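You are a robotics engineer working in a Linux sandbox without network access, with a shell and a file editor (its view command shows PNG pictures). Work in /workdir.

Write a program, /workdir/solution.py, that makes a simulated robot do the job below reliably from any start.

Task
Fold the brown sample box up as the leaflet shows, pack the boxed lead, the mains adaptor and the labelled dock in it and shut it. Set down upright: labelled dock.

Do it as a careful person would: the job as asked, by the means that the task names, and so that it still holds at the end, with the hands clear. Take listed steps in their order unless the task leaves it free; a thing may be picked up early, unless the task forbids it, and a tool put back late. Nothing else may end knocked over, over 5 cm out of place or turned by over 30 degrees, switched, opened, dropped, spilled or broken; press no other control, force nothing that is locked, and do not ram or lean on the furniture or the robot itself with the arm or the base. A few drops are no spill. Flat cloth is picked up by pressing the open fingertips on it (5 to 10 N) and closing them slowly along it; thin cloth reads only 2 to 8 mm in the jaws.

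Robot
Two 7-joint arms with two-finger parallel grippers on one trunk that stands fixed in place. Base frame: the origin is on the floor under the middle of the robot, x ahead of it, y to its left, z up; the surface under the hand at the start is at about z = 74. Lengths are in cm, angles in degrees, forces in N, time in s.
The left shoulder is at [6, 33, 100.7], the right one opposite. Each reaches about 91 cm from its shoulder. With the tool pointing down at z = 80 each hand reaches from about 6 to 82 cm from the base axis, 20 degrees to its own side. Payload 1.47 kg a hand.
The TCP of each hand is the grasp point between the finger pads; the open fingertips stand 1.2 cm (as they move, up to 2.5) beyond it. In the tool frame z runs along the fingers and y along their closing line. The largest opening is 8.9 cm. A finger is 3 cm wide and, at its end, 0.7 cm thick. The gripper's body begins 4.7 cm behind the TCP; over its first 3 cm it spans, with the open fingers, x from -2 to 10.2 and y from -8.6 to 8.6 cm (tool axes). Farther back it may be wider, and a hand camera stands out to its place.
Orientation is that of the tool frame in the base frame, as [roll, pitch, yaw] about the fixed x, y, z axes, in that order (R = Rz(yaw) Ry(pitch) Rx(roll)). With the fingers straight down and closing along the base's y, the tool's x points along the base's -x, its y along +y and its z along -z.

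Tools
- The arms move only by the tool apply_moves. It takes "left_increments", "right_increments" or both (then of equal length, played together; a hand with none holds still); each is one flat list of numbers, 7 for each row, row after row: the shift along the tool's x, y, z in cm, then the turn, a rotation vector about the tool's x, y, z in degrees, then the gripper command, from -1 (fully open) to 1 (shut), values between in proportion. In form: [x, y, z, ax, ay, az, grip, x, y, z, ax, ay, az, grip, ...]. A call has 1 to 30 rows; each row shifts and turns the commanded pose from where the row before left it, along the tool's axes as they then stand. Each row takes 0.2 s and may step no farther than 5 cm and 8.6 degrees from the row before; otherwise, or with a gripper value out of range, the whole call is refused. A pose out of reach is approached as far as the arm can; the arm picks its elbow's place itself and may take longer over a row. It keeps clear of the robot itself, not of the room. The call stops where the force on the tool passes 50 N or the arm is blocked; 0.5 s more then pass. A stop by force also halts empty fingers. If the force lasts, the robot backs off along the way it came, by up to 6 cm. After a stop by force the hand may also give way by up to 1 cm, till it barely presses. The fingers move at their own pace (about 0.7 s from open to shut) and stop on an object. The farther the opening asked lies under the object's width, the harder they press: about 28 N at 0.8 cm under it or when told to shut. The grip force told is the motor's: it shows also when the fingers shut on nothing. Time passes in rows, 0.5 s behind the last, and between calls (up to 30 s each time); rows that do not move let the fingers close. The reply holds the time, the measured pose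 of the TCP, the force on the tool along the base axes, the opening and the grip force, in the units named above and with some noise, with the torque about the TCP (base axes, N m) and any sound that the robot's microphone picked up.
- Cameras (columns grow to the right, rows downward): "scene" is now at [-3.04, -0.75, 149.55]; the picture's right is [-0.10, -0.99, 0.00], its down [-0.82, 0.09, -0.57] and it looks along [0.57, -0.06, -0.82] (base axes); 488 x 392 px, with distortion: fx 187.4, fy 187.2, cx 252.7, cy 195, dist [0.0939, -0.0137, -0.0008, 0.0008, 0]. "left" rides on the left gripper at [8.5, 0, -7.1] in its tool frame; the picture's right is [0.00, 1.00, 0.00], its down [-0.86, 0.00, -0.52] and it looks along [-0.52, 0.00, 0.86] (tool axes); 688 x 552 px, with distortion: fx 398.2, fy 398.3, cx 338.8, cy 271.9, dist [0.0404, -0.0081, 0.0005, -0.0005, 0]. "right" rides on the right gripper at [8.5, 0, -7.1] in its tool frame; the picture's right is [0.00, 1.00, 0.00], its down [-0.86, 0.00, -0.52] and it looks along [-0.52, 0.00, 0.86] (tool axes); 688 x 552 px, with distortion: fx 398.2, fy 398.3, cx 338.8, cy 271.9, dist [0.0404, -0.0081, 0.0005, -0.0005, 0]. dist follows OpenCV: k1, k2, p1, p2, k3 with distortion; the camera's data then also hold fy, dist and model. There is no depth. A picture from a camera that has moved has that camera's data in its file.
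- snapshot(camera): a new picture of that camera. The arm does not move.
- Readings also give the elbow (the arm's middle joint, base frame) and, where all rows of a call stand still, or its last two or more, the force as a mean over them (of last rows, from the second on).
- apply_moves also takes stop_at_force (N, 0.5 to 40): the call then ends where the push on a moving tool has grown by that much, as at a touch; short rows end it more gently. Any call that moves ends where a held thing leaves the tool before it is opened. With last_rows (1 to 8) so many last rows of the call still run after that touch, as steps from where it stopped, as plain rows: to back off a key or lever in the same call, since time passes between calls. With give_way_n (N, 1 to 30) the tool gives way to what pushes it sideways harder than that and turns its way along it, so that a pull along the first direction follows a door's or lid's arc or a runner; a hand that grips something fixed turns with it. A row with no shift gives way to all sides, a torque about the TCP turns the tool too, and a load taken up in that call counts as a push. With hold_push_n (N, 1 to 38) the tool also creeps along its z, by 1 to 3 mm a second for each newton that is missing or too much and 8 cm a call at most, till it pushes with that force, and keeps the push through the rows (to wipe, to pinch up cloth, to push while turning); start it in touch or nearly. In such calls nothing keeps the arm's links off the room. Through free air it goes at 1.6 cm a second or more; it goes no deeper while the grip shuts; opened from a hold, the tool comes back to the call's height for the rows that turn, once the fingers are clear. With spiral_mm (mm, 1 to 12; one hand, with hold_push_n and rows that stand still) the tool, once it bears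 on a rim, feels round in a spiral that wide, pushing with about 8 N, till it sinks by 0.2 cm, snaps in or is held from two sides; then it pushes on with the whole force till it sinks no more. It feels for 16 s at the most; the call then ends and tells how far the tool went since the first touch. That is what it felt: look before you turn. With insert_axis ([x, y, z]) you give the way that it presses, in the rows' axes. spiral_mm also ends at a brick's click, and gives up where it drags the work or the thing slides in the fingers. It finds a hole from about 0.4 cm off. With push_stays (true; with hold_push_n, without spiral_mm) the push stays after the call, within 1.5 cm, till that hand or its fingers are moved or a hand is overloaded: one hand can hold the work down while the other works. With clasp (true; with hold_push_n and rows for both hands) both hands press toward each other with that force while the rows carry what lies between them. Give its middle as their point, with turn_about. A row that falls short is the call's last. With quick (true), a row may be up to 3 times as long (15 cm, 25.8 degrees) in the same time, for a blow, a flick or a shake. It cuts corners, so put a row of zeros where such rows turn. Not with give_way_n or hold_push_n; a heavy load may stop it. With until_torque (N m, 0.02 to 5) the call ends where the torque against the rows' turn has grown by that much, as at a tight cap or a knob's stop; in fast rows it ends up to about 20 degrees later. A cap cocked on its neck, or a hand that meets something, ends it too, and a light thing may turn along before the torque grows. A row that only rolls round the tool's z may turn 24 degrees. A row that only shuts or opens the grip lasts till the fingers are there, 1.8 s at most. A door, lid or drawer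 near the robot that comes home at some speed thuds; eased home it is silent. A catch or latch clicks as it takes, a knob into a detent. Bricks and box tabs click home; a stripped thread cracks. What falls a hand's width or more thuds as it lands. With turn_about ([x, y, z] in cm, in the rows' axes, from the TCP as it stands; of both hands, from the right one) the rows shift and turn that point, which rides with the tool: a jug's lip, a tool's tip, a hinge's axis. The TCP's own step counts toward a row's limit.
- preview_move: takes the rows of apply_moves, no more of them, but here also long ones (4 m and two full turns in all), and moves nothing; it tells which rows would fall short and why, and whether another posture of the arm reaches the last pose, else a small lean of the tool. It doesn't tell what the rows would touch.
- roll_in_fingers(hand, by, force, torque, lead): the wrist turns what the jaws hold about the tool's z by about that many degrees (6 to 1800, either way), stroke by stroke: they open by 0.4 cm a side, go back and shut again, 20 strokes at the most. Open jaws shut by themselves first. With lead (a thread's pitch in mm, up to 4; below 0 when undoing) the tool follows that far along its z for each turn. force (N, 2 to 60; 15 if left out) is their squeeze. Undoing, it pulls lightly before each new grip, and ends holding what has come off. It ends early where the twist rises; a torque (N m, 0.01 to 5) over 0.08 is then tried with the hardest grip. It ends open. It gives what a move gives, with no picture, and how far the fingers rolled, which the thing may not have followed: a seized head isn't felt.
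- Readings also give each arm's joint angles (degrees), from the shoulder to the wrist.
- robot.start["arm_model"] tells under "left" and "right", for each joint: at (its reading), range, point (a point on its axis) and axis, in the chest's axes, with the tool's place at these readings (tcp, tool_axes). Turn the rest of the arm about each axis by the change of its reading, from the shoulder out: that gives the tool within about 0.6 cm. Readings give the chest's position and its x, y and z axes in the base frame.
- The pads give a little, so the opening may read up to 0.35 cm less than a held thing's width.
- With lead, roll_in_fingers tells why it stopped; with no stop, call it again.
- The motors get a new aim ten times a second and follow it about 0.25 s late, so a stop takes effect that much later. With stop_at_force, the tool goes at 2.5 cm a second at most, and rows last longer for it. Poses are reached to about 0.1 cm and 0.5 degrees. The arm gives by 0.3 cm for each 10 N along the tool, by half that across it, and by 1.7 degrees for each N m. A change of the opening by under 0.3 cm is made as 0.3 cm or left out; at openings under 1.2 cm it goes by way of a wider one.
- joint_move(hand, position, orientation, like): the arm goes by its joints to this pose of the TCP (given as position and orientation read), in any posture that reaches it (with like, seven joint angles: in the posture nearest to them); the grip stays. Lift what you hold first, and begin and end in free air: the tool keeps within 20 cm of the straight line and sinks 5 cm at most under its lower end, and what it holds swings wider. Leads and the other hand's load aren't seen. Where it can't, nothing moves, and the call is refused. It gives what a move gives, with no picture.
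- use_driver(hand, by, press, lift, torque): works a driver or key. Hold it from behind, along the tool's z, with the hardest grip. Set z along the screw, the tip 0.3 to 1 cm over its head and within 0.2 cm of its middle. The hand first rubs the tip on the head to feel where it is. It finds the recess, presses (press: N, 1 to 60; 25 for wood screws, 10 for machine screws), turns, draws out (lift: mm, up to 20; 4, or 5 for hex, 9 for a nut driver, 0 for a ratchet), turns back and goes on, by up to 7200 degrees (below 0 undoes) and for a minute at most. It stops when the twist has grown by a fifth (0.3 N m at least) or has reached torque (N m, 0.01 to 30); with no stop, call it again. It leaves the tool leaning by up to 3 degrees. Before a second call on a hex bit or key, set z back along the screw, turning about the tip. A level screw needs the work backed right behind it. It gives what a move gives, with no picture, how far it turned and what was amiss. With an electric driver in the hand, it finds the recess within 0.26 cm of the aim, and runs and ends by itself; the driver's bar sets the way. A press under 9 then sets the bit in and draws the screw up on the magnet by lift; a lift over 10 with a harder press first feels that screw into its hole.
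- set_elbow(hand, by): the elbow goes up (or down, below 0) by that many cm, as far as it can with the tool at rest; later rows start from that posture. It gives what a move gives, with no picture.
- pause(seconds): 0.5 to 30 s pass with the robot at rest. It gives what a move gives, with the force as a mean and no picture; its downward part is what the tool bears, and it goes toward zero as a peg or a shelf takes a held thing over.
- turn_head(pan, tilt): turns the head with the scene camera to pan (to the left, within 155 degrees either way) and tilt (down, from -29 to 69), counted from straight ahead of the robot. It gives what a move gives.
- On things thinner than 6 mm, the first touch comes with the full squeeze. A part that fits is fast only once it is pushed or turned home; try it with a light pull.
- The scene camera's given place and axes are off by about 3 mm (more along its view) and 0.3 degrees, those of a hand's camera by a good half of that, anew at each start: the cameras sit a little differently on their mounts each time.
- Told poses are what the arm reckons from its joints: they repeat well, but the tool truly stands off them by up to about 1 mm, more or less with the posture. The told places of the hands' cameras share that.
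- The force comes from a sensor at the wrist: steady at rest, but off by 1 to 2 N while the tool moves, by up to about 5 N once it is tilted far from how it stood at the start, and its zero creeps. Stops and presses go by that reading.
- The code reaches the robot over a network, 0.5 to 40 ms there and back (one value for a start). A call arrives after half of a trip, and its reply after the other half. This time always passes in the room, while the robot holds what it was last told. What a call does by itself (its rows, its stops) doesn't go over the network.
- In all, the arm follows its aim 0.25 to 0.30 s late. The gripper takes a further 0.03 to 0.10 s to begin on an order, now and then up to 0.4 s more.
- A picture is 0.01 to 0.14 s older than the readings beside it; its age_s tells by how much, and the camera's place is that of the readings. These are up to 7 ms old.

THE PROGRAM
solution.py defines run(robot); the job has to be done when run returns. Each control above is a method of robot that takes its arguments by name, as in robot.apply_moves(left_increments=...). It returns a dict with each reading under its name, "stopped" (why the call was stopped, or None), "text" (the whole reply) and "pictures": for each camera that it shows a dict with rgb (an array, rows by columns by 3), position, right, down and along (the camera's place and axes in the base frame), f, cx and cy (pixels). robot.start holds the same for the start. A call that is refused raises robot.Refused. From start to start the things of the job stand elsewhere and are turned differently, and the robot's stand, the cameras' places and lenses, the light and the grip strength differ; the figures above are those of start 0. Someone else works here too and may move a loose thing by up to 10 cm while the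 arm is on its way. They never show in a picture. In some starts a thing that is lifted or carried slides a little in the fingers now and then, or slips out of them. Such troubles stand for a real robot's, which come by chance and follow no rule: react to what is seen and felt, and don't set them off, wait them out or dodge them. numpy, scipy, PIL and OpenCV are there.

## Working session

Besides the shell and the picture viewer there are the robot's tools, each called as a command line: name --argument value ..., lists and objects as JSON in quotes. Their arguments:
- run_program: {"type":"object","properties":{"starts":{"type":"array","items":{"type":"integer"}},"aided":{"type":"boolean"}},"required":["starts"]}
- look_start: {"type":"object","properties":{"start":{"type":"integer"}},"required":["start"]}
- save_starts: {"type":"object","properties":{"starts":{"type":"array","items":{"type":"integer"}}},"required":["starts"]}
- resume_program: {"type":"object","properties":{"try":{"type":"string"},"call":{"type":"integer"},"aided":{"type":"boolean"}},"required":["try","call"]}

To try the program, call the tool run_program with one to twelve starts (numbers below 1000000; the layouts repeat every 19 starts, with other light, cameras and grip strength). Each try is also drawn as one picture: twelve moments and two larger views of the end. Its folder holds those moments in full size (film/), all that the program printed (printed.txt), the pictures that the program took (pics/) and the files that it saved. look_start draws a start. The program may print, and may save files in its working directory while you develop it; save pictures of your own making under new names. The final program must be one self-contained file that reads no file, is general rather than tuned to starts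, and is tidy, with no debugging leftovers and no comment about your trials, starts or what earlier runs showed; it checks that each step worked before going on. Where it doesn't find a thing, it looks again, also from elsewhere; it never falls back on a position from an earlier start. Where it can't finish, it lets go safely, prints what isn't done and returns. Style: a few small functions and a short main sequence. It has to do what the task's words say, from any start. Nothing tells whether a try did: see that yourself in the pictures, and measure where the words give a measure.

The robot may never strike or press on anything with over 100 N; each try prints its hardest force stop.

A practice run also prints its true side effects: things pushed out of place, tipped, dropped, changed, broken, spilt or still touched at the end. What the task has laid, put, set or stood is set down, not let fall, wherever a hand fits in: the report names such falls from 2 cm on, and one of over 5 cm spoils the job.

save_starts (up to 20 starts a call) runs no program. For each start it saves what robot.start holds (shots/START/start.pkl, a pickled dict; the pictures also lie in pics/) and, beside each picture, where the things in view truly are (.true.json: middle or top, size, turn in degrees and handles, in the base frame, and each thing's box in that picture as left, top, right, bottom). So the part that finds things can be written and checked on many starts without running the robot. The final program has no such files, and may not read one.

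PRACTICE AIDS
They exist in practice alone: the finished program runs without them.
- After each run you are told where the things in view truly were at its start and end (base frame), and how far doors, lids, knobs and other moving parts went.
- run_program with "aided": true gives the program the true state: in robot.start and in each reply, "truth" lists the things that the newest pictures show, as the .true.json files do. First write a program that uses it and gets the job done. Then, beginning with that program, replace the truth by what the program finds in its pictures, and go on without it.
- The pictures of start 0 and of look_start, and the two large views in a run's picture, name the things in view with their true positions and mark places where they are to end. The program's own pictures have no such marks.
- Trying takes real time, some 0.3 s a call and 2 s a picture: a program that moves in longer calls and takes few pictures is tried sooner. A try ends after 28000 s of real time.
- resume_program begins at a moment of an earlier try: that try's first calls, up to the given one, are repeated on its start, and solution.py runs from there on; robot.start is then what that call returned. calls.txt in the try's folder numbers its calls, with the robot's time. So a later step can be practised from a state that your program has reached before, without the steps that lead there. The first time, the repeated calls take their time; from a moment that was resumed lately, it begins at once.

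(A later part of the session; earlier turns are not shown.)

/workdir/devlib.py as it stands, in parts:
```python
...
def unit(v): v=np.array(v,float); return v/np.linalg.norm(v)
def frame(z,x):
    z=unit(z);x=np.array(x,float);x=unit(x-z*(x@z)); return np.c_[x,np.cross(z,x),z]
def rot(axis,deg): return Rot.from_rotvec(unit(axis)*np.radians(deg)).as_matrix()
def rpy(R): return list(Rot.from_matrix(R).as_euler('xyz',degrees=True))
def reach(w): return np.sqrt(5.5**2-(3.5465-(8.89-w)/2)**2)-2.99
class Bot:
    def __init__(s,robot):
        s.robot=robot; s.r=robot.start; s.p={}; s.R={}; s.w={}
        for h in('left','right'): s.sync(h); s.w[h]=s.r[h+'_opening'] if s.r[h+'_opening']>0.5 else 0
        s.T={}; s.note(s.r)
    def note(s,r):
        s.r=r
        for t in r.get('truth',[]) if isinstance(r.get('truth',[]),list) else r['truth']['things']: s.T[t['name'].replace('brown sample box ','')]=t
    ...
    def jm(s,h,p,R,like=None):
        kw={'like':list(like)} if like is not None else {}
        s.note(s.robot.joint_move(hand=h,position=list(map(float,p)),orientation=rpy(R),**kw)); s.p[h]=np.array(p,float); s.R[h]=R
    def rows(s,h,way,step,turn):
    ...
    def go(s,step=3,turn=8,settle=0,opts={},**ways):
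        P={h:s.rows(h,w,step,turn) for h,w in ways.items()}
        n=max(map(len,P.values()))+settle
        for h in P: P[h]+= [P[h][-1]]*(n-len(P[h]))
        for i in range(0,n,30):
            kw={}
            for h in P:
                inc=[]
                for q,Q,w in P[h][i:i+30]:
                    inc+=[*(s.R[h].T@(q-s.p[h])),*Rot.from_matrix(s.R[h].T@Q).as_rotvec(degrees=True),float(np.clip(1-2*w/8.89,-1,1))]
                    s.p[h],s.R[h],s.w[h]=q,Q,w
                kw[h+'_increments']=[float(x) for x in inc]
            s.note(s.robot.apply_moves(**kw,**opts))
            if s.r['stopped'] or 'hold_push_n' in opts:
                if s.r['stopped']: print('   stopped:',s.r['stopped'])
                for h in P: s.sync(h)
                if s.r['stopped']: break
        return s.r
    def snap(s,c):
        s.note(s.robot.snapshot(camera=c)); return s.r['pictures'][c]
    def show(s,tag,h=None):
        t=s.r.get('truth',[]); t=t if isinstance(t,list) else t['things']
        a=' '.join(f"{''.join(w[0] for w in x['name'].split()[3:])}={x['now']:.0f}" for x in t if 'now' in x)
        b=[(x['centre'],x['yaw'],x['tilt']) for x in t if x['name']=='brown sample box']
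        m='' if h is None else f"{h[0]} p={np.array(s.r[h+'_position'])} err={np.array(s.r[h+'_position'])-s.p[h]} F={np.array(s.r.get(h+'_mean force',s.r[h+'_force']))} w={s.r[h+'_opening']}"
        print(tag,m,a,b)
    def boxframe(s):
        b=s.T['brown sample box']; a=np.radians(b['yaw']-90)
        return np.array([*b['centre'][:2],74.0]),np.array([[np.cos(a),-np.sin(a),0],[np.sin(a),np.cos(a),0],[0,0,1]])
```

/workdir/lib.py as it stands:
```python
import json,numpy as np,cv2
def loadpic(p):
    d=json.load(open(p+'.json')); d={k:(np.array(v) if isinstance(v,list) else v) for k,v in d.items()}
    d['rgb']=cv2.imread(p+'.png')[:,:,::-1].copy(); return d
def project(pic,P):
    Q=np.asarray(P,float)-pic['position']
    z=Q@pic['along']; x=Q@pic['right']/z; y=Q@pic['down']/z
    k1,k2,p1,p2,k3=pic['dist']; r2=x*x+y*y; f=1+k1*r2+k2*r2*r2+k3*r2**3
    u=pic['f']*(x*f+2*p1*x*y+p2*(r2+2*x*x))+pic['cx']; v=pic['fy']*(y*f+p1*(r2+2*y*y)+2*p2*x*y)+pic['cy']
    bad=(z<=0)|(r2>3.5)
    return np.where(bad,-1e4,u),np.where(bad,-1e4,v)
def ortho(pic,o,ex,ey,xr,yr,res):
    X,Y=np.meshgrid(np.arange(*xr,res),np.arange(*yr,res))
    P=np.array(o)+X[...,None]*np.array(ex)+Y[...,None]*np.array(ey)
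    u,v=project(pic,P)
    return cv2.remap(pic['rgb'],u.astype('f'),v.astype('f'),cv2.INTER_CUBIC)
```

View /workdir/pics/b.png

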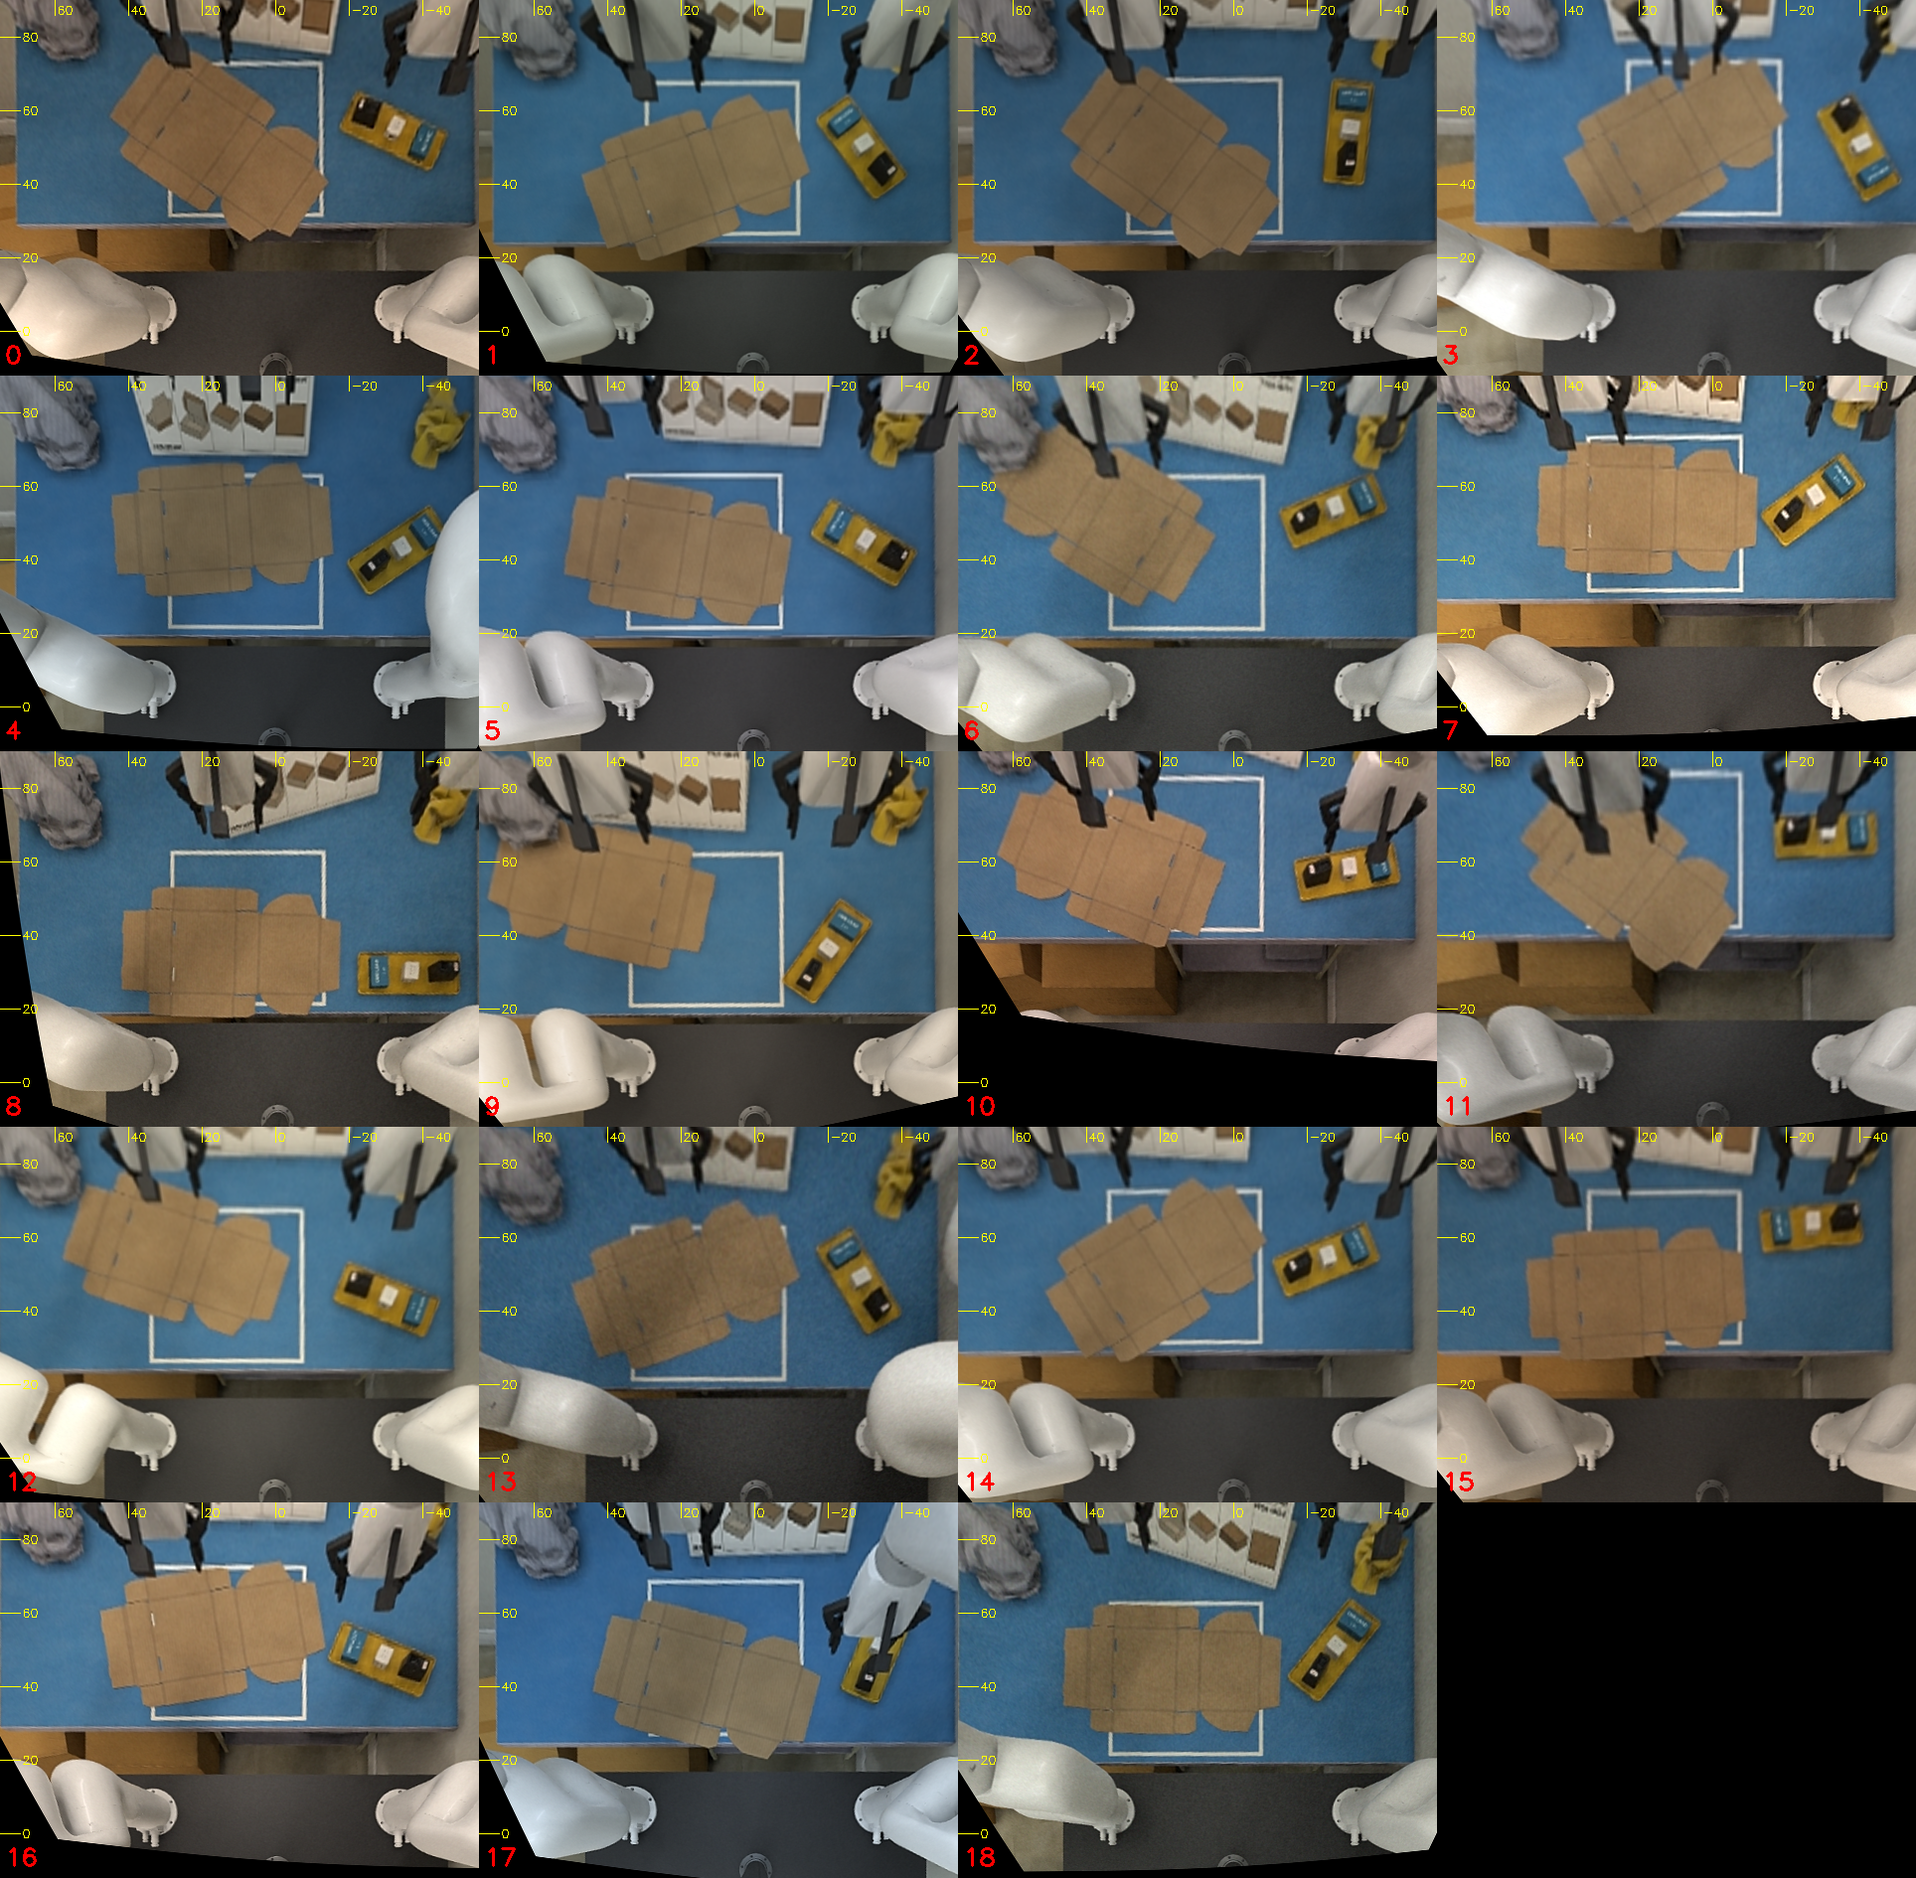

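```bash
cd /workdir; cat > kin.py <<'E'
class Kin:
    def __init__(s,start,h):
        m=start['arm_model'][h]; C=np.array(start['chest position']); s.h=h
        s.q0=np.radians(m['at']); s.pt=np.array(m['point'])+C; s.ax=np.array([unit(a) for a in m['axis']])
        s.tcp=np.array(m['tcp'])+C; s.R0=Rot.from_matrix(np.array(m['tool_axes']).T).as_matrix(); s.lim=np.radians(m['range'])
    def fk(s,q):
        Rs=Rot.from_rotvec(s.ax*(q-s.q0)[:,None]).as_matrix()
        R=np.eye(3); t=np.zeros(3); pts=[]; axs=[]
        for i in range(7):
            pts.append(R@s.pt[i]+t); axs.append(R@s.ax[i])
            t=t+R@(s.pt[i]-Rs[i]@s.pt[i]); R=R@Rs[i]
        return R@s.tcp+t,R@s.R0,np.array(pts),np.array(axs)
    def ik(s,p,R,q=None,pull=0.3):
        """posture with the elbow up (joint 3 near 0)"""
        if q is None:
            d=p-25*R[:,2]-s.pt[0]; az=np.arctan2(d[1],d[0])*s.ax[0,2]
            q=np.array([az,0,0,1.5,0,1.4,0.])
            _,Q,_,axs=s.fk(q); x=R[:,0]
            q[6]=np.arctan2(np.cross(Q[:,0],x)@axs[6],Q[:,0]@x)
        q=q.copy()
        for it in range(60):
            pp,Q,pts,axs=s.fk(q)
            e=np.r_[(p-pp)/30,Rot.from_matrix(R@Q.T).as_rotvec()]
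            J=np.r_[np.cross(axs,pp-pts).T/30,axs.T]
            Ji=J.T@np.linalg.inv(J@J.T+1e-3*np.eye(6))
            g=np.zeros(7); g[2]=-q[2]*pull*(it<45)
            d=Ji@e+g-Ji@(J@g); d*=min(1,0.4/max(1e-9,np.abs(d).max()))
            q=np.clip(q+d,s.lim[:,0],s.lim[:,1])
        return q,np.linalg.norm(e)*30
E
python3 - <<'E'
exec(open('/workdir/devlib.py').read()); exec(open('/workdir/kin.py').read())
st=pickle.load(open('/workdir/shots/4/start.pkl','rb'))
K=Kin(st,'left'); p,R,_,_=K.fk(np.radians([135.3, -115.7, -28.2, 132.9, -62.4, 151.2, -175.5])); print(p,rpy(R))
import time;t=time.time()
for p,x in [((30,22,76),(0,1,0)),((65,22,76),(0,1,0)),((75,22,76),(0,1,0)),((45,22,76),(1,0,0)),((45,22,76),(-1,0,0)),((45,22,76),(0,-1,0))]:
    q,e=K.ik(np.array(p,float),frame((0,0,-1),x)); print(p,x,np.degrees(q),e)
print(time.time()-t)
K=Kin(st,'right'); p,R,_,_=K.fk(np.radians([-87.6, -36.4, 116.0, 128.6, 66.1, 44.1, 108.3])); print(p,rpy(R))
for p,x in [((50,16,76),(0,-1,0)),((50,16,76),(1,0,0))]:
    q,e=K.ik(np.array(p,float),frame((0,0.35,-1),x)); print(p,x,np.degrees(q),e)
E
python3 - <<'E'
s=open('/workdir/devlib.py').read()
s=s.replace("""        s.r=r
        for t""","""        s.r={**s.r,**r}
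        for h in('left','right'):
            if h+'_force' in r and h+'_mean force' not in r: s.r.pop(h+'_mean force',None)
        for t""")
s=s.replace("s.T={}; s.note(s.r)","s.T={}; s.note(s.r); s.K={h:Kin(MODEL,h) for h in('left','right')}")
s=s.replace("""        kw={'like':list(like)} if like is not None else {}
""","""        q,e=s.K[h].ik(np.array(p,float),R)
        if e>0.1: print('   ik error',h,p,e)
        kw={'like':[float(x) for x in np.degrees(q)]}
""")
s=s.replace("""            if s.r['stopped'] or 'hold_push_n' in opts:""","""            short=[l for l in s.r['text'].split('\\n') if 'out of reach' in l]
            if short: raise RuntimeError(short)
            if s.r['stopped'] or 'hold_push_n' in opts:""")
import pickle
st=pickle.load(open('/workdir/shots/4/start.pkl','rb'))
s+="MODEL="+repr({'arm_model':st['arm_model'],'chest position':st['chest position']})+"\n"
open('/workdir/devlib.py','w').write(s)
E
cat > exp.py <<'E'
def run(robot):
    b=Bot(robot); o,B=b.boxframe()
    U,V,Z=B.T
    P=lambda u,v,z:o+B@np.array([u,v,z],float)
    RH=frame(-Z+0.35*U,-U)
    b.jm('left',P(10,12,25),frame(-Z,U)); print(b.r['left_joint angles'])
    b.jm('right',P(-8,-2,20),RH); print(b.r['right_joint angles'])
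    tip=lambda p,R,w=0:p-R[:,2]*reach(w)
    b.go(right=[(tip(P(-5,-2,1.5),RH),RH,0)],settle=2); b.show('near','right')
    b.go(right=[(tip(P(-5,-2,-1),RH),RH,0)],step=0.15,opts={'stop_at_force':3}); b.show('touch','right'); print(b.r['text'][:200])
    b.go(right=[(b.p['right'],RH,0)],settle=2); b.show('still','right')
    b.go(right=[(b.p['right']-0.3*Z,RH,0)],settle=3); b.show('press','right')
    b.go(right=[(b.p['right'],RH,0)],settle=2); b.show('still','right')
    b.go(right=[(b.p['right'],RH,0)],settle=2); b.show('still','right')
    b.note(robot.pause(seconds=2)); b.show('pause','right')
    b.go(right=[(b.p['right'],RH,0)],settle=4,opts={'hold_push_n':15,'push_stays':True}); b.show('hold','right')
    R=rot(U,-6)@frame(-Z,U)
    def pad(p,R,w=8.89):
        sg=np.sign(R[:,1]@V); return p-R@np.array([0,sg*w/2,reach(w)])
    b.go(left=[(pad(P(4,18.5,1.2),R),R,8.89)],settle=2); b.show('l near','left')
    b.go(left=[(pad(P(4,18.5,-1),R),R,8.89)],step=0.15,opts={'stop_at_force':2}); b.show('l touch','left')
    b.go(left=[(b.p['left'],R,8.89)],settle=2); b.show('still','left')
    print('pad z',b.p['left']-pad(np.zeros(3),R))
    b.snap('left'); b.snap('right'); b.show('pics','right')
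E
cat devlib.py kin.py exp.py > solution.py
```

```text
[35.1  30.37 99.26] [np.float64(179.99169894301977), np.float64(0.06958367955348457), np.float64(95.29513092847075)]
(30, 22, 76) (0, 1, 0) [ 24.6   -9.75   0.   170.56  -0.01  19.18 114.61] 2.308978168376271e-14
(65, 22, 76) (0, 1, 0) [ 10.55  40.14  -0.    95.45  -0.    44.4  100.55] 3.270041362252307e-14
(75, 22, 76) (0, 1, 0) [ 9.05 62.07 -0.   55.72 -0.   62.2  99.05] 3.3420893179874796e-14
(45, 22, 76) (1, 0, 0) [ 15.73  11.97  -0.   142.6   -0.    25.42  15.73] 2.7227301843062738e-14
(45, 22, 76) (-1, 0, 0) [  15.75   11.97   -0.    142.6    -0.     25.42 -164.25] 6.013436830701761e-14
(45, 22, 76) (0, -1, 0) [ 15.74  11.98   0.   142.59  -0.    25.42 -74.25] 1.4031205466556903e-14
0.06255388259887695
[46.91 -7.63 78.22] [np.float64(175.85844431530586), np.float64(11.4492052618735), np.float64(-126.32540316371731)]
(50, 16, 76) (0, -1, 0) [ 45.51  43.88   0.14  93.45  26.21  31.32 114.44] 7.143380674343625e-14
(50, 16, 76) (1, 0, 0) [45.52 43.88  0.14 93.44 26.2  31.32 24.45] 4.539117820917899e-14
```

run_program --starts '[4]' --aided true

```text
start 4: the program ran to its end; ended at 28 s after 15 calls; force stops 0; side effects: sample box is still touched; picture: runs/004_start4/film.png
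truly, at the start (base frame, cm): brown sample box middle [47.7, 21.6, 74.1], turned -176.0 degrees; boxed lead middle [46.5, -40.1, 75.4], turned -144.0 degrees; brown sample box inside top [47.7, 21.4, 74.3], turned -176.0 degrees; mains adaptor middle [41.9, -33.3, 75.7], turned -149.0 degrees; labelled dock middle [37.1, -26.3, 76.8], turned -142.0 degrees; brown sample box lid middle [49.3, -1.5, 74.1], turned to 0.0 degrees (shut 90.0, open 0.0); yellow tray middle [41.9, -33.3, 74.6], turned -146.0 degrees; brown sample box back wall middle [48.5, 9.8, 74.1], turned to -0.0 degrees (shut 90.0, open 0.0); brown sample box right lid wing middle [36.2, -2.8, 74.1], turned to 0.0 degrees (shut 90.0, open 0.0); brown sample box right back ear middle [34.2, 9.4, 74.1], turned to 0.0 degrees (shut 90.0, open 0.0); brown sample box lid flap middle [50.1, -12.3, 74.1], turned to -0.0 degrees (shut 90.0, open 0.0); brown sample box left lid wing middle [62.5, -0.9, 74.1], turned to 0.0 degrees (shut 90.0, open 0.0); brown sample box left back ear middle [62.8, 11.4, 74.1], turned to 0.0 degrees (shut 90.0, open 0.0); brown sample box right side middle [33.4, 20.6, 74.1], turned to 0.0 degrees (shut 90.0, open 0.0); polishing cloth middle [74.4, -42.8, 76.2], its own corners [[74.2, -40.5, 74.3], [64.8, -43.6, 74.1], [76.6, -39.5, 79.1], [85.9, -44.0, 74.1]], 19% lying open; box leaflet middle [77.3, 12.2, 87.3], turned -90.0 degrees
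truly, at the end (base frame, cm): brown sample box middle [47.9, 21.8, 74.1], turned -176.0 degrees; brown sample box inside top [47.9, 21.7, 74.3], turned -176.0 degrees; mains adaptor middle [41.9, -33.3, 75.7], turned -149.0 degrees; labelled dock middle [37.1, -26.3, 76.8], turned -142.0 degrees; brown sample box right side middle [33.6, 20.8, 74.2], turned to 0.0 degrees (shut 90.0, open 0.0); brown sample box back wall middle [48.7, 10.0, 74.1], turned to 0.0 degrees (shut 90.0, open 0.0); brown sample box right front ear middle [32.8, 32.1, 74.2], turned to 0.0 degrees (shut 90.0, open 0.0); brown sample box left side middle [62.2, 22.8, 74.2], turned to 0.0 degrees (shut 90.0, open 0.0); brown sample box right back ear middle [34.4, 9.6, 74.2], turned to 0.0 degrees (shut 90.0, open 0.0); brown sample box front wall middle [47.1, 33.6, 74.2], turned to 0.0 degrees (shut 90.0, open 0.0); brown sample box lid middle [49.5, -1.2, 74.2], turned to -0.0 degrees (shut 90.0, open 0.0); brown sample box wall top middle [46.8, 37.1, 74.2], turned to -0.0 degrees (shut 90.0, open 0.0); brown sample box inner wall middle [46.6, 40.5, 74.2], turned to -0.0 degrees (shut 90.0, open 0.0); brown sample box left lid wing middle [62.6, -0.7, 74.2], turned to 0.0 degrees (shut 90.0, open 0.0); brown sample box left front ear middle [61.4, 34.1, 74.2], turned to 0.0 degrees (shut 90.0, open 0.0); brown sample box right lid wing middle [36.4, -2.5, 74.2], turned to 0.0 degrees (shut 90.0, open 0.0)
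truly, parts that move: brown sample box lid turns from 90 (shut) to 0 (open) degrees: 0 at the start, 0 to 0 on the way, -0 at the end; brown sample box back wall turns from 90 (shut) to 0 (open) degrees: -0 at the start, -0 to -0 on the way, 0 at the end; brown sample box right lid wing turns from 90 (shut) to 0 (open) degrees: 0 at the start, 0 to 0 on the way, 0 at the end; brown sample box right back ear turns from 90 (shut) to 0 (open) degrees: 0 at the start, 0 to 0 on the way, 0 at the end; brown sample box lid flap turns from 90 (shut) to 0 (open) degrees: -0 at the start, -0 to -0 on the way, -0 at the end; brown sample box left lid wing turns from 90 (shut) to 0 (open) degrees: 0 at the start, 0 to 0 on the way, 0 at the end; brown sample box left back ear turns from 90 (shut) to 0 (open) degrees: 0 at the start, 0 to 0 on the way, 0 at the end; brown sample box right side turns from 90 (shut) to 0 (open) degrees: 0 at the start, 0 to 0 on the way, 0 at the end
47.7, 21.6, 74.1], -176.0, 0)]
   stopped: stopped in row 7 (right hand): the force on the tool changed by as much as was asked; the commanded pose now lies on the row's line, as far along as the tool got
touch r p=[50.13 15.94 77.18] err=[0. 0. 0.] F=[0.2 0.5 0.5] w=0.0 bw=0 lbe=0 ls=0 rbe=0 l=-0 rs=0 fw=0 llw=0 lfe=0 wt=-0 rlw=0 [([47.7, 21.6, 74.1], -176.0, 0)]
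t: 12.9
left_position: [35.02, 30.71, 98.98]
left_orientation: [179.9, 0.0, 93.8]
left_force: [0.1, 0.3, 0.6]
left_torque: [-0.04, 0.02, 0.01]
left_opening: 8.87
left_finger_force: 0.1
left_joint angl
still r p=[50.13 15.93 77.18] err=[ 0.   -0.01  0.  ] F=[0.13 0.38 0.51] w=0.0 bw=0 lbe=0 ls=0 rbe=0 l=-0 rs=0 fw=0 llw=0 lfe=0 wt=-0 rlw=0 [([47.7, 21.6, 74.1], -176.0, 0)]
press r p=[50.15 15.95 77.16] err=[0.02 0.01 0.28] F=[-1.45 -1.22  4.42] w=0.0 bw=0 lbe=0 ls=0 rbe=0 l=-0 rs=0 fw=0 llw=0 lfe=0 wt=-0 rlw=0 [([47.7, 21.6, 74.1], -176.0, 0)]
still r p=[50.15 15.96 77.16] err=[0.02 0.02 0.28] F=[-1.4  -1.17  4.49] w=0.0 bw=0 lbe=0 ls=0 rbe=0 l=-0 rs=0 fw=0 llw=0 lfe=-0 wt=-0 rlw=0 [([47.7, 21.6, 74.1], -176.0, 0)]
still r p=[50.15 15.96 77.16] err=[0.02 0.02 0.28] F=[-1.37 -1.13  4.48] w=0.0 bw=0 lbe=0 ls=0 rbe=0 l=-0 rs=0 fw=0 llw=0 lfe=-0 wt=-0 rlw=0 [([47.7, 21.6, 74.1], -176.0, 0)]
pause r p=[50.15 15.96 77.16] err=[0.02 0.02 0.28] F=[-1.28 -1.09  4.45] w=0.0 bw=0 lbe=0 ls=0 rbe=0 l=-0 rs=0 fw=-0 llw=0 lfe=-0 wt=-0 rlw=0 [([47.7, 21.6, 74.1], -176.0, 0)]
hold r p=[50.3  16.19 77.13] err=[0. 0. 0.] F=[-2.8  -4.22 11.59] w=0.0 bw=0 lbe=0 ls=0 rbe=0 l=-0 rs=0 fw=0 llw=0 lfe=0 wt=-0 rlw=0 [([47.9, 21.8, 74.1], -176.0, 0)]
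l near l p=[33.18 24.53 76.88] err=[-0.07 -0.07  0.01] F=[0.33 0.22 0.  ] w=8.87 rs=0 bw=0 rfe=0 lbe=0 ls=0 rbe=0 fw=0 l=-0 wt=-0 iw=-0 llw=0 [([47.9, 21.8, 74.1], -176.0, 0)]
   stopped: stopped in row 9 (left hand): the force on the tool changed by as much as was asked; the commanded pose now lies on the row's line, as far along as the tool got
l touch l p=[33.18 24.57 75.75] err=[0. 0. 0.] F=[0.2 0.1 0.7] w=8.87 rs=0 bw=0 rfe=0 lbe=0 ls=0 rbe=0 fw=0 l=-0 wt=-0 iw=-0 llw=0 [([47.9, 21.8, 74.1], -176.0, 0)]
still l p=[33.17 24.55 75.76] err=[-0.01 -0.02  0.01] F=[-0.34  0.04  0.1 ] w=8.87 rs=0 bw=0 rfe=0 lbe=0 ls=0 rbe=0 fw=0 l=-0 wt=-0 iw=-0 llw=0 [([47.9, 21.8, 74.1], -176.0, 0)]
pad z [28.9  24.27 74.08]
pics r p=[50.32 16.23 77.13] err=[0.02 0.04 0.  ] F=[-3.19 -4.93 13.95] w=0.0 rs=0 bw=0 rfe=0 lbe=0 ls=0 rbe=0 fw=0 l=-0 wt=-0 iw=-0 llw=0 [([47.9, 21.8, 74.1], -176.0, 0)]
```

```bash
cd /workdir; cat runs/004_start4/calls.txt | tr '\n' ';'; cat > exp.py <<'E'
def run(robot):
    b=Bot(robot); o,B=b.boxframe()
    U,V,Z=B.T
    P=lambda u,v,z:o+B@np.array([u,v,z],float)
    R=b.R['left']
    def pad(p,R,w=8.89):
        sg=np.sign(R[:,1]@V); return p-R@np.array([0,sg*w/2,reach(w)])
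    def show(tag):
        q=B.T@(np.array(b.r['left_position'])-pad(np.zeros(3),R)-o)
        print(tag,'pad',q,'F',B.T@np.array(b.r.get('left_mean force',b.r['left_force'])),'rs',b.T['right side']['now'],b.T['brown sample box']['centre'])
    b.go(left=[(b.p['left']+0.03*Z-2*V,R,8.89)],step=0.15,opts={'stop_at_force':2}); show('edge')
    q=B.T@(b.p['left']-pad(np.zeros(3),R)-o)
    b.go(left=[(b.p['left']-0.15*V,R,8.89)],settle=3); show('pushed')
    r=q[1]-0.15-11.15
    for a in [3,6,10,15,20,30,40,50]:
        t=np.radians(a)
        b.go(left=[(pad(P(q[0],11.15+r*np.cos(t),q[2]+r*np.sin(t)),R),R,8.89)],step=0.3,settle=3); show(a)
    b.snap('left')
E
cat devlib.py kin.py exp.py > solution.py
```

```text
1 5.5 s joint_move;2 8.8 s joint_move;3 11.0 s apply_moves;4 12.9 s apply_moves;5 14.1 s apply_moves;6 15.5 s apply_moves;7 16.7 s apply_moves;8 17.9 s apply_moves;9 20.4 s pause;10 21.9 s apply_moves;11 24.5 s apply_moves;12 26.9 s apply_moves;13 28.1 s apply_moves;14 28.1 s snapshot;15 28.1 s snapshot;
```

resume_program --try "004_start4" --call 13 --aided true

```text
start 4: the program ran to its end; ended at 46 s after 11 calls; force stops 0; side effects: sample box is still touched; picture: runs/005_start4/film.png
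truly, at the start (base frame, cm): brown sample box middle [47.7, 21.6, 74.1], turned -176.0 degrees; boxed lead middle [46.5, -40.1, 75.4], turned -144.0 degrees; brown sample box inside top [47.7, 21.4, 74.3], turned -176.0 degrees; mains adaptor middle [41.9, -33.3, 75.7], turned -149.0 degrees; labelled dock middle [37.1, -26.3, 76.8], turned -142.0 degrees; brown sample box lid middle [49.3, -1.5, 74.1], turned to 0.0 degrees (shut 90.0, open 0.0); yellow tray middle [41.9, -33.3, 74.6], turned -146.0 degrees; brown sample box back wall middle [48.5, 9.8, 74.1], turned to -0.0 degrees (shut 90.0, open 0.0); brown sample box right lid wing middle [36.2, -2.8, 74.1], turned to 0.0 degrees (shut 90.0, open 0.0); brown sample box right back ear middle [34.2, 9.4, 74.1], turned to 0.0 degrees (shut 90.0, open 0.0); brown sample box lid flap middle [50.1, -12.3, 74.1], turned to -0.0 degrees (shut 90.0, open 0.0); brown sample box left lid wing middle [62.5, -0.9, 74.1], turned to 0.0 degrees (shut 90.0, open 0.0); brown sample box left back ear middle [62.8, 11.4, 74.1], turned to 0.0 degrees (shut 90.0, open 0.0); brown sample box right side middle [33.4, 20.6, 74.1], turned to 0.0 degrees (shut 90.0, open 0.0); polishing cloth middle [74.4, -42.8, 76.2], its own corners [[74.2, -40.5, 74.3], [64.8, -43.6, 74.1], [76.6, -39.5, 79.1], [85.9, -44.0, 74.1]], 19% lying open; box leaflet middle [77.3, 12.2, 87.3], turned -90.0 degrees
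truly, at the end (base frame, cm): brown sample box middle [47.9, 21.9, 74.1], turned -176.0 degrees; brown sample box inside top [47.9, 21.8, 74.3], turned -176.0 degrees; mains adaptor middle [41.9, -33.3, 75.7], turned -149.0 degrees; labelled dock middle [37.1, -26.3, 76.8], turned -142.0 degrees; brown sample box back wall middle [48.8, 10.1, 74.1], turned to 0.0 degrees (shut 90.0, open 0.0); brown sample box right side middle [33.6, 20.9, 74.1], turned to 0.0 degrees (shut 90.0, open 0.0); brown sample box right front ear middle [32.9, 32.2, 74.2], turned to 0.0 degrees (shut 90.0, open 0.0); brown sample box left back ear middle [63.0, 11.7, 74.2], turned to 0.0 degrees (shut 90.0, open 0.0); brown sample box left side middle [62.2, 22.9, 74.2], turned to 0.0 degrees (shut 90.0, open 0.0); brown sample box front wall middle [47.1, 33.7, 74.2], turned to -0.0 degrees (shut 90.0, open 0.0); brown sample box right back ear middle [34.5, 9.7, 74.2], turned to 0.0 degrees (shut 90.0, open 0.0); brown sample box wall top middle [46.9, 37.2, 74.2], turned to -0.0 degrees (shut 90.0, open 0.0); brown sample box lid middle [49.6, -1.1, 74.1], turned to -0.0 degrees (shut 90.0, open 0.0); brown sample box inner wall middle [46.6, 40.6, 74.2], turned to -0.0 degrees (shut 90.0, open 0.0); brown sample box left lid wing middle [62.7, -0.6, 74.2], turned to 0.0 degrees (shut 90.0, open 0.0); brown sample box left front ear middle [61.4, 34.2, 74.2], turned to 0.0 degrees (shut 90.0, open 0.0)
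truly, parts that move: brown sample box lid turns from 90 (shut) to 0 (open) degrees: 0 at the start, 0 to 0 on the way, -0 at the end; brown sample box back wall turns from 90 (shut) to 0 (open) degrees: -0 at the start, -0 to -0 on the way, 0 at the end; brown sample box right lid wing turns from 90 (shut) to 0 (open) degrees: 0 at the start, 0 to 0 on the way, 0 at the end; brown sample box right back ear turns from 90 (shut) to 0 (open) degrees: 0 at the start, 0 to 0 on the way, 0 at the end; brown sample box lid flap turns from 90 (shut) to 0 (open) degrees: -0 at the start, -0 to -0 on the way, -0 at the end; brown sample box left lid wing turns from 90 (shut) to 0 (open) degrees: 0 at the start, 0 to 0 on the way, 0 at the end; brown sample box left back ear turns from 90 (shut) to 0 (open) degrees: 0 at the start, 0 to 0 on the way, 0 at the end; brown sample box right side turns from 90 (shut) to 0 (open) degrees: 0 at the start, 0 to 0 on the way, 0 at the end
   stopped: stopped in row 13 (left hand): the force on the tool changed by as much as was asked; the commanded pose now lies on the row's line, as far along as the tool got
edge pad [ 3.74 17.28  0.23] F [0.53 0.36 3.3 ] rs -0.0 [47.9, 21.9, 74.1]
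pushed pad [ 3.77 17.18  0.33] F [-0.66  1.57  5.01] rs -0.0 [47.9, 21.9, 74.1]
3 pad [ 3.76 17.19  0.41] F [ 0.46 -0.07  0.45] rs 0.0 [47.9, 21.9, 74.1]
6 pad [ 3.8  17.17  0.83] F [ 0.16 -0.2   0.03] rs 0.0 [47.9, 21.9, 74.1]
10 pad [ 3.78 17.11  1.2 ] F [ 0.4  -0.21  0.11] rs 0.0 [47.9, 21.9, 74.1]
15 pad [ 3.76 17.02  1.66] F [ 0.36 -0.18  0.15] rs 0.0 [47.9, 21.9, 74.1]
20 pad [ 3.81 16.87  2.21] F [0.28 0.06 0.35] rs 0.0 [47.9, 21.9, 74.1]
30 pad [ 3.73 16.43  3.12] F [ 0.06 -0.02  0.12] rs 0.0 [47.9, 21.9, 74.1]
40 pad [ 3.74 15.85  4.01] F [0.03 0.05 0.3 ] rs 0.0 [47.9, 21.9, 74.1]
50 pad [ 3.77 15.13  4.72] F [0.04 0.17 0.62] rs 0.0 [47.9, 21.9, 74.1]
```

```bash
cd /workdir; cat > exp.py <<'E'
def run(robot):
    b=Bot(robot)
    # right camera looks horizontally along +y at the left fingertips
    cam=np.array([8.5,0,-7.1]); al=unit([-0.52,0,0.86]); dn=unit([-0.86,0,-0.52])
    C=np.c_[np.array([0,1,0.]),dn,al]
    a=np.array([0,1,0.]); d=np.array([0,0,1.]); W=np.c_[np.cross(d,a),d,a]
    R=W@C.T
    c=np.array([42,-10,100.])
    b.jm('left',(42,30,102),frame((0,0,-1),(1,0,0)))
    b.jm('right',c-R@cam,R)
    for w in (8.89,0):
        for x in [(0,1,0),(1,0,0)]:
            Q=frame((0,0,-1),x)
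            b.go(left=[((42,14,98),Q,w)],settle=4); b.snap('right')
            print(b.r['left_position'],b.r['left_orientation'])
    for w in (8.89,0):
        Q=frame((0,0,-1),(0,1,0))
        b.go(left=[((42,3.5,100),Q,w)],settle=4); b.snap('right')
        print(b.r['left_position'],b.r['left_orientation'])
E
cat devlib.py kin.py exp.py > solution.py
```

```text
(no output)
```

run_program --starts '[7]'

```text
start 7: the program ran to its end; ended at 30 s after 14 calls; force stops 0; side effects: none; picture: runs/006_start7/film.png
truly, at the start (base frame, cm): brown sample box middle [53.5, 25.0, 74.1], turned 178.0 degrees; boxed lead middle [59.9, -33.2, 75.4], turned -141.0 degrees; brown sample box inside top [53.4, 24.8, 74.3], turned 178.0 degrees; mains adaptor middle [55.0, -26.6, 75.7], turned -146.0 degrees; labelled dock middle [49.9, -19.8, 76.8], turned -139.0 degrees; brown sample box right back ear middle [38.8, 14.1, 74.1], turned to 0.0 degrees (shut 90.0, open 0.0); brown sample box right side middle [39.1, 25.4, 74.1], turned to 0.0 degrees (shut 90.0, open 0.0); brown sample box back wall middle [53.1, 13.2, 74.1], turned to -0.0 degrees (shut 90.0, open 0.0); yellow tray middle [55.0, -26.6, 74.6], turned -143.0 degrees; brown sample box right front ear middle [39.5, 36.6, 74.1], turned to -0.0 degrees (shut 90.0, open 0.0); brown sample box right lid wing middle [39.7, 1.8, 74.1], turned to 0.0 degrees (shut 90.0, open 0.0); brown sample box lid flap middle [52.5, -9.0, 74.1], turned to -0.0 degrees (shut 90.0, open 0.0); brown sample box lid middle [52.8, 1.9, 74.1], turned to 0.0 degrees (shut 90.0, open 0.0); brown sample box front wall middle [53.8, 36.8, 74.1], turned to -0.0 degrees (shut 90.0, open 0.0); brown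 sample box wall top middle [53.9, 40.3, 74.1], turned to -0.0 degrees (shut 90.0, open 0.0); brown sample box left back ear middle [67.4, 13.3, 74.1], turned to 0.0 degrees (shut 90.0, open 0.0)
truly, at the end (base frame, cm): brown sample box middle [53.5, 25.0, 74.1], turned 178.0 degrees; boxed lead middle [59.9, -33.2, 75.4], turned -141.0 degrees; brown sample box inside top [53.4, 24.8, 74.3], turned 178.0 degrees; mains adaptor middle [55.0, -26.6, 75.7], turned -146.0 degrees; labelled dock middle [49.9, -19.8, 76.8], turned -139.0 degrees; brown sample box right lid wing middle [39.7, 1.8, 74.1], turned to 0.0 degrees (shut 90.0, open 0.0); brown sample box lid middle [52.8, 1.9, 74.1], turned to 0.0 degrees (shut 90.0, open 0.0); brown sample box right back ear middle [38.8, 14.1, 74.1], turned to 0.0 degrees (shut 90.0, open 0.0); brown sample box back wall middle [53.1, 13.2, 74.1], turned to -0.0 degrees (shut 90.0, open 0.0); brown sample box lid flap middle [52.5, -9.0, 74.1], turned to -0.0 degrees (shut 90.0, open 0.0); brown sample box right side middle [39.1, 25.4, 74.1], turned to 0.0 degrees (shut 90.0, open 0.0); brown sample box left lid wing middle [65.9, 1.1, 74.1], turned to 0.0 degrees (shut 90.0, open 0.0); brown sample box left back ear middle [67.4, 13.3, 74.1], turned to 0.0 degrees (shut 90.0, open 0.0); yellow tray middle [55.0, -26.6, 74.6], turned -143.0 degrees; brown sample box right front ear middle [39.5, 36.6, 74.1], turned to -0.0 degrees (shut 90.0, open 0.0); brown sample box left side middle [67.8, 24.6, 74.1], turned to 0.0 degrees (shut 90.0, open 0.0)
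truly, parts that move: brown sample box right back ear turns from 90 (shut) to 0 (open) degrees: 0 at the start, 0 to 0 on the way, 0 at the end; brown sample box right side turns from 90 (shut) to 0 (open) degrees: 0 at the start, 0 to 0 on the way, 0 at the end; brown sample box back wall turns from 90 (shut) to 0 (open) degrees: -0 at the start, -0 to -0 on the way, -0 at the end; brown sample box right front ear turns from 90 (shut) to 0 (open) degrees: -0 at the start, -0 to -0 on the way, -0 at the end; brown sample box right lid wing turns from 90 (shut) to 0 (open) degrees: 0 at the start, 0 to 0 on the way, 0 at the end; brown sample box lid flap turns from 90 (shut) to 0 (open) degrees: -0 at the start, -0 to -0 on the way, -0 at the end; brown sample box lid turns from 90 (shut) to 0 (open) degrees: 0 at the start, 0 to 0 on the way, 0 at the end; brown sample box front wall turns from 90 (shut) to 0 (open) degrees: -0 at the start, -0 to -0 on the way, -0 at the end
[42.02, 14.02, 98.01] [-179.9, -0.1, 90.0]
[42.02, 14.02, 98.04] [180.0, -0.2, 0.0]
[41.99, 14.03, 98.01] [-180.0, -0.1, 90.1]
[42.02, 14.04, 98.02] [-180.0, -0.2, -0.2]
[41.99, 3.57, 100.06] [-180.0, 0.1, 90.1]
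[41.94, 3.53, 100.12] [-180.0, 0.0, 90.1]
```

```bash
cd /workdir; ls runs/006_start7/pics | grep right.png | tr '\n' ' '; python3 -c "
from lib import *
import glob
fs=sorted(glob.glob('runs/006_start7/pics/*_right.png'))[1:]
ims=[]
def grid(im,xr,yr,res,st):
    im=np.ascontiguousarray((255*(im/255.)**0.55).astype('u1'))
    for x in range(xr[0],xr[1],st): cv2.line(im,(int((x-xr[0])/res),0),(int((x-xr[0])/res),12),(255,0,0)); cv2.putText(im,str(x),(int((x-xr[0])/res)+2,22),0,0.4,(255,0,0),1)
    for y in range(yr[0],yr[1],st): cv2.line(im,(0,int((y-yr[0])/res)),(12,int((y-yr[0])/res)),(255,0,0)); cv2.putText(im,str(y),(14,int((y-yr[0])/res)+4),0,0.4,(255,0,0),1)
    return im
for i,f in enumerate(fs):
    p=loadpic(f[:-4])
    if i<4: ims.append(grid(ortho(p,[42,14,98],[1,0,0],[0,0,-1],(-12,12),(-18,4),0.05),(-12,12),(-18,4),0.05,2))
    else: ims.append(grid(ortho(p,[42,3.5-1.6,100.06],[1,0,0],[0,0,-1],(-9,3) if i==4 else (-6,6),(-7,4),0.0125),(-9,3) if i==4 else (-6,6),(-7,4),0.0125,1))
cv2.imwrite('pics/b.png',np.vstack([np.hstack(ims[:4]),np.hstack(ims[4:])])[:,:,::-1])
"
```

```text
000_right.png 005_right.png 008_right.png 010_right.png 013_right.png 015_right.png 018_right.png 
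```

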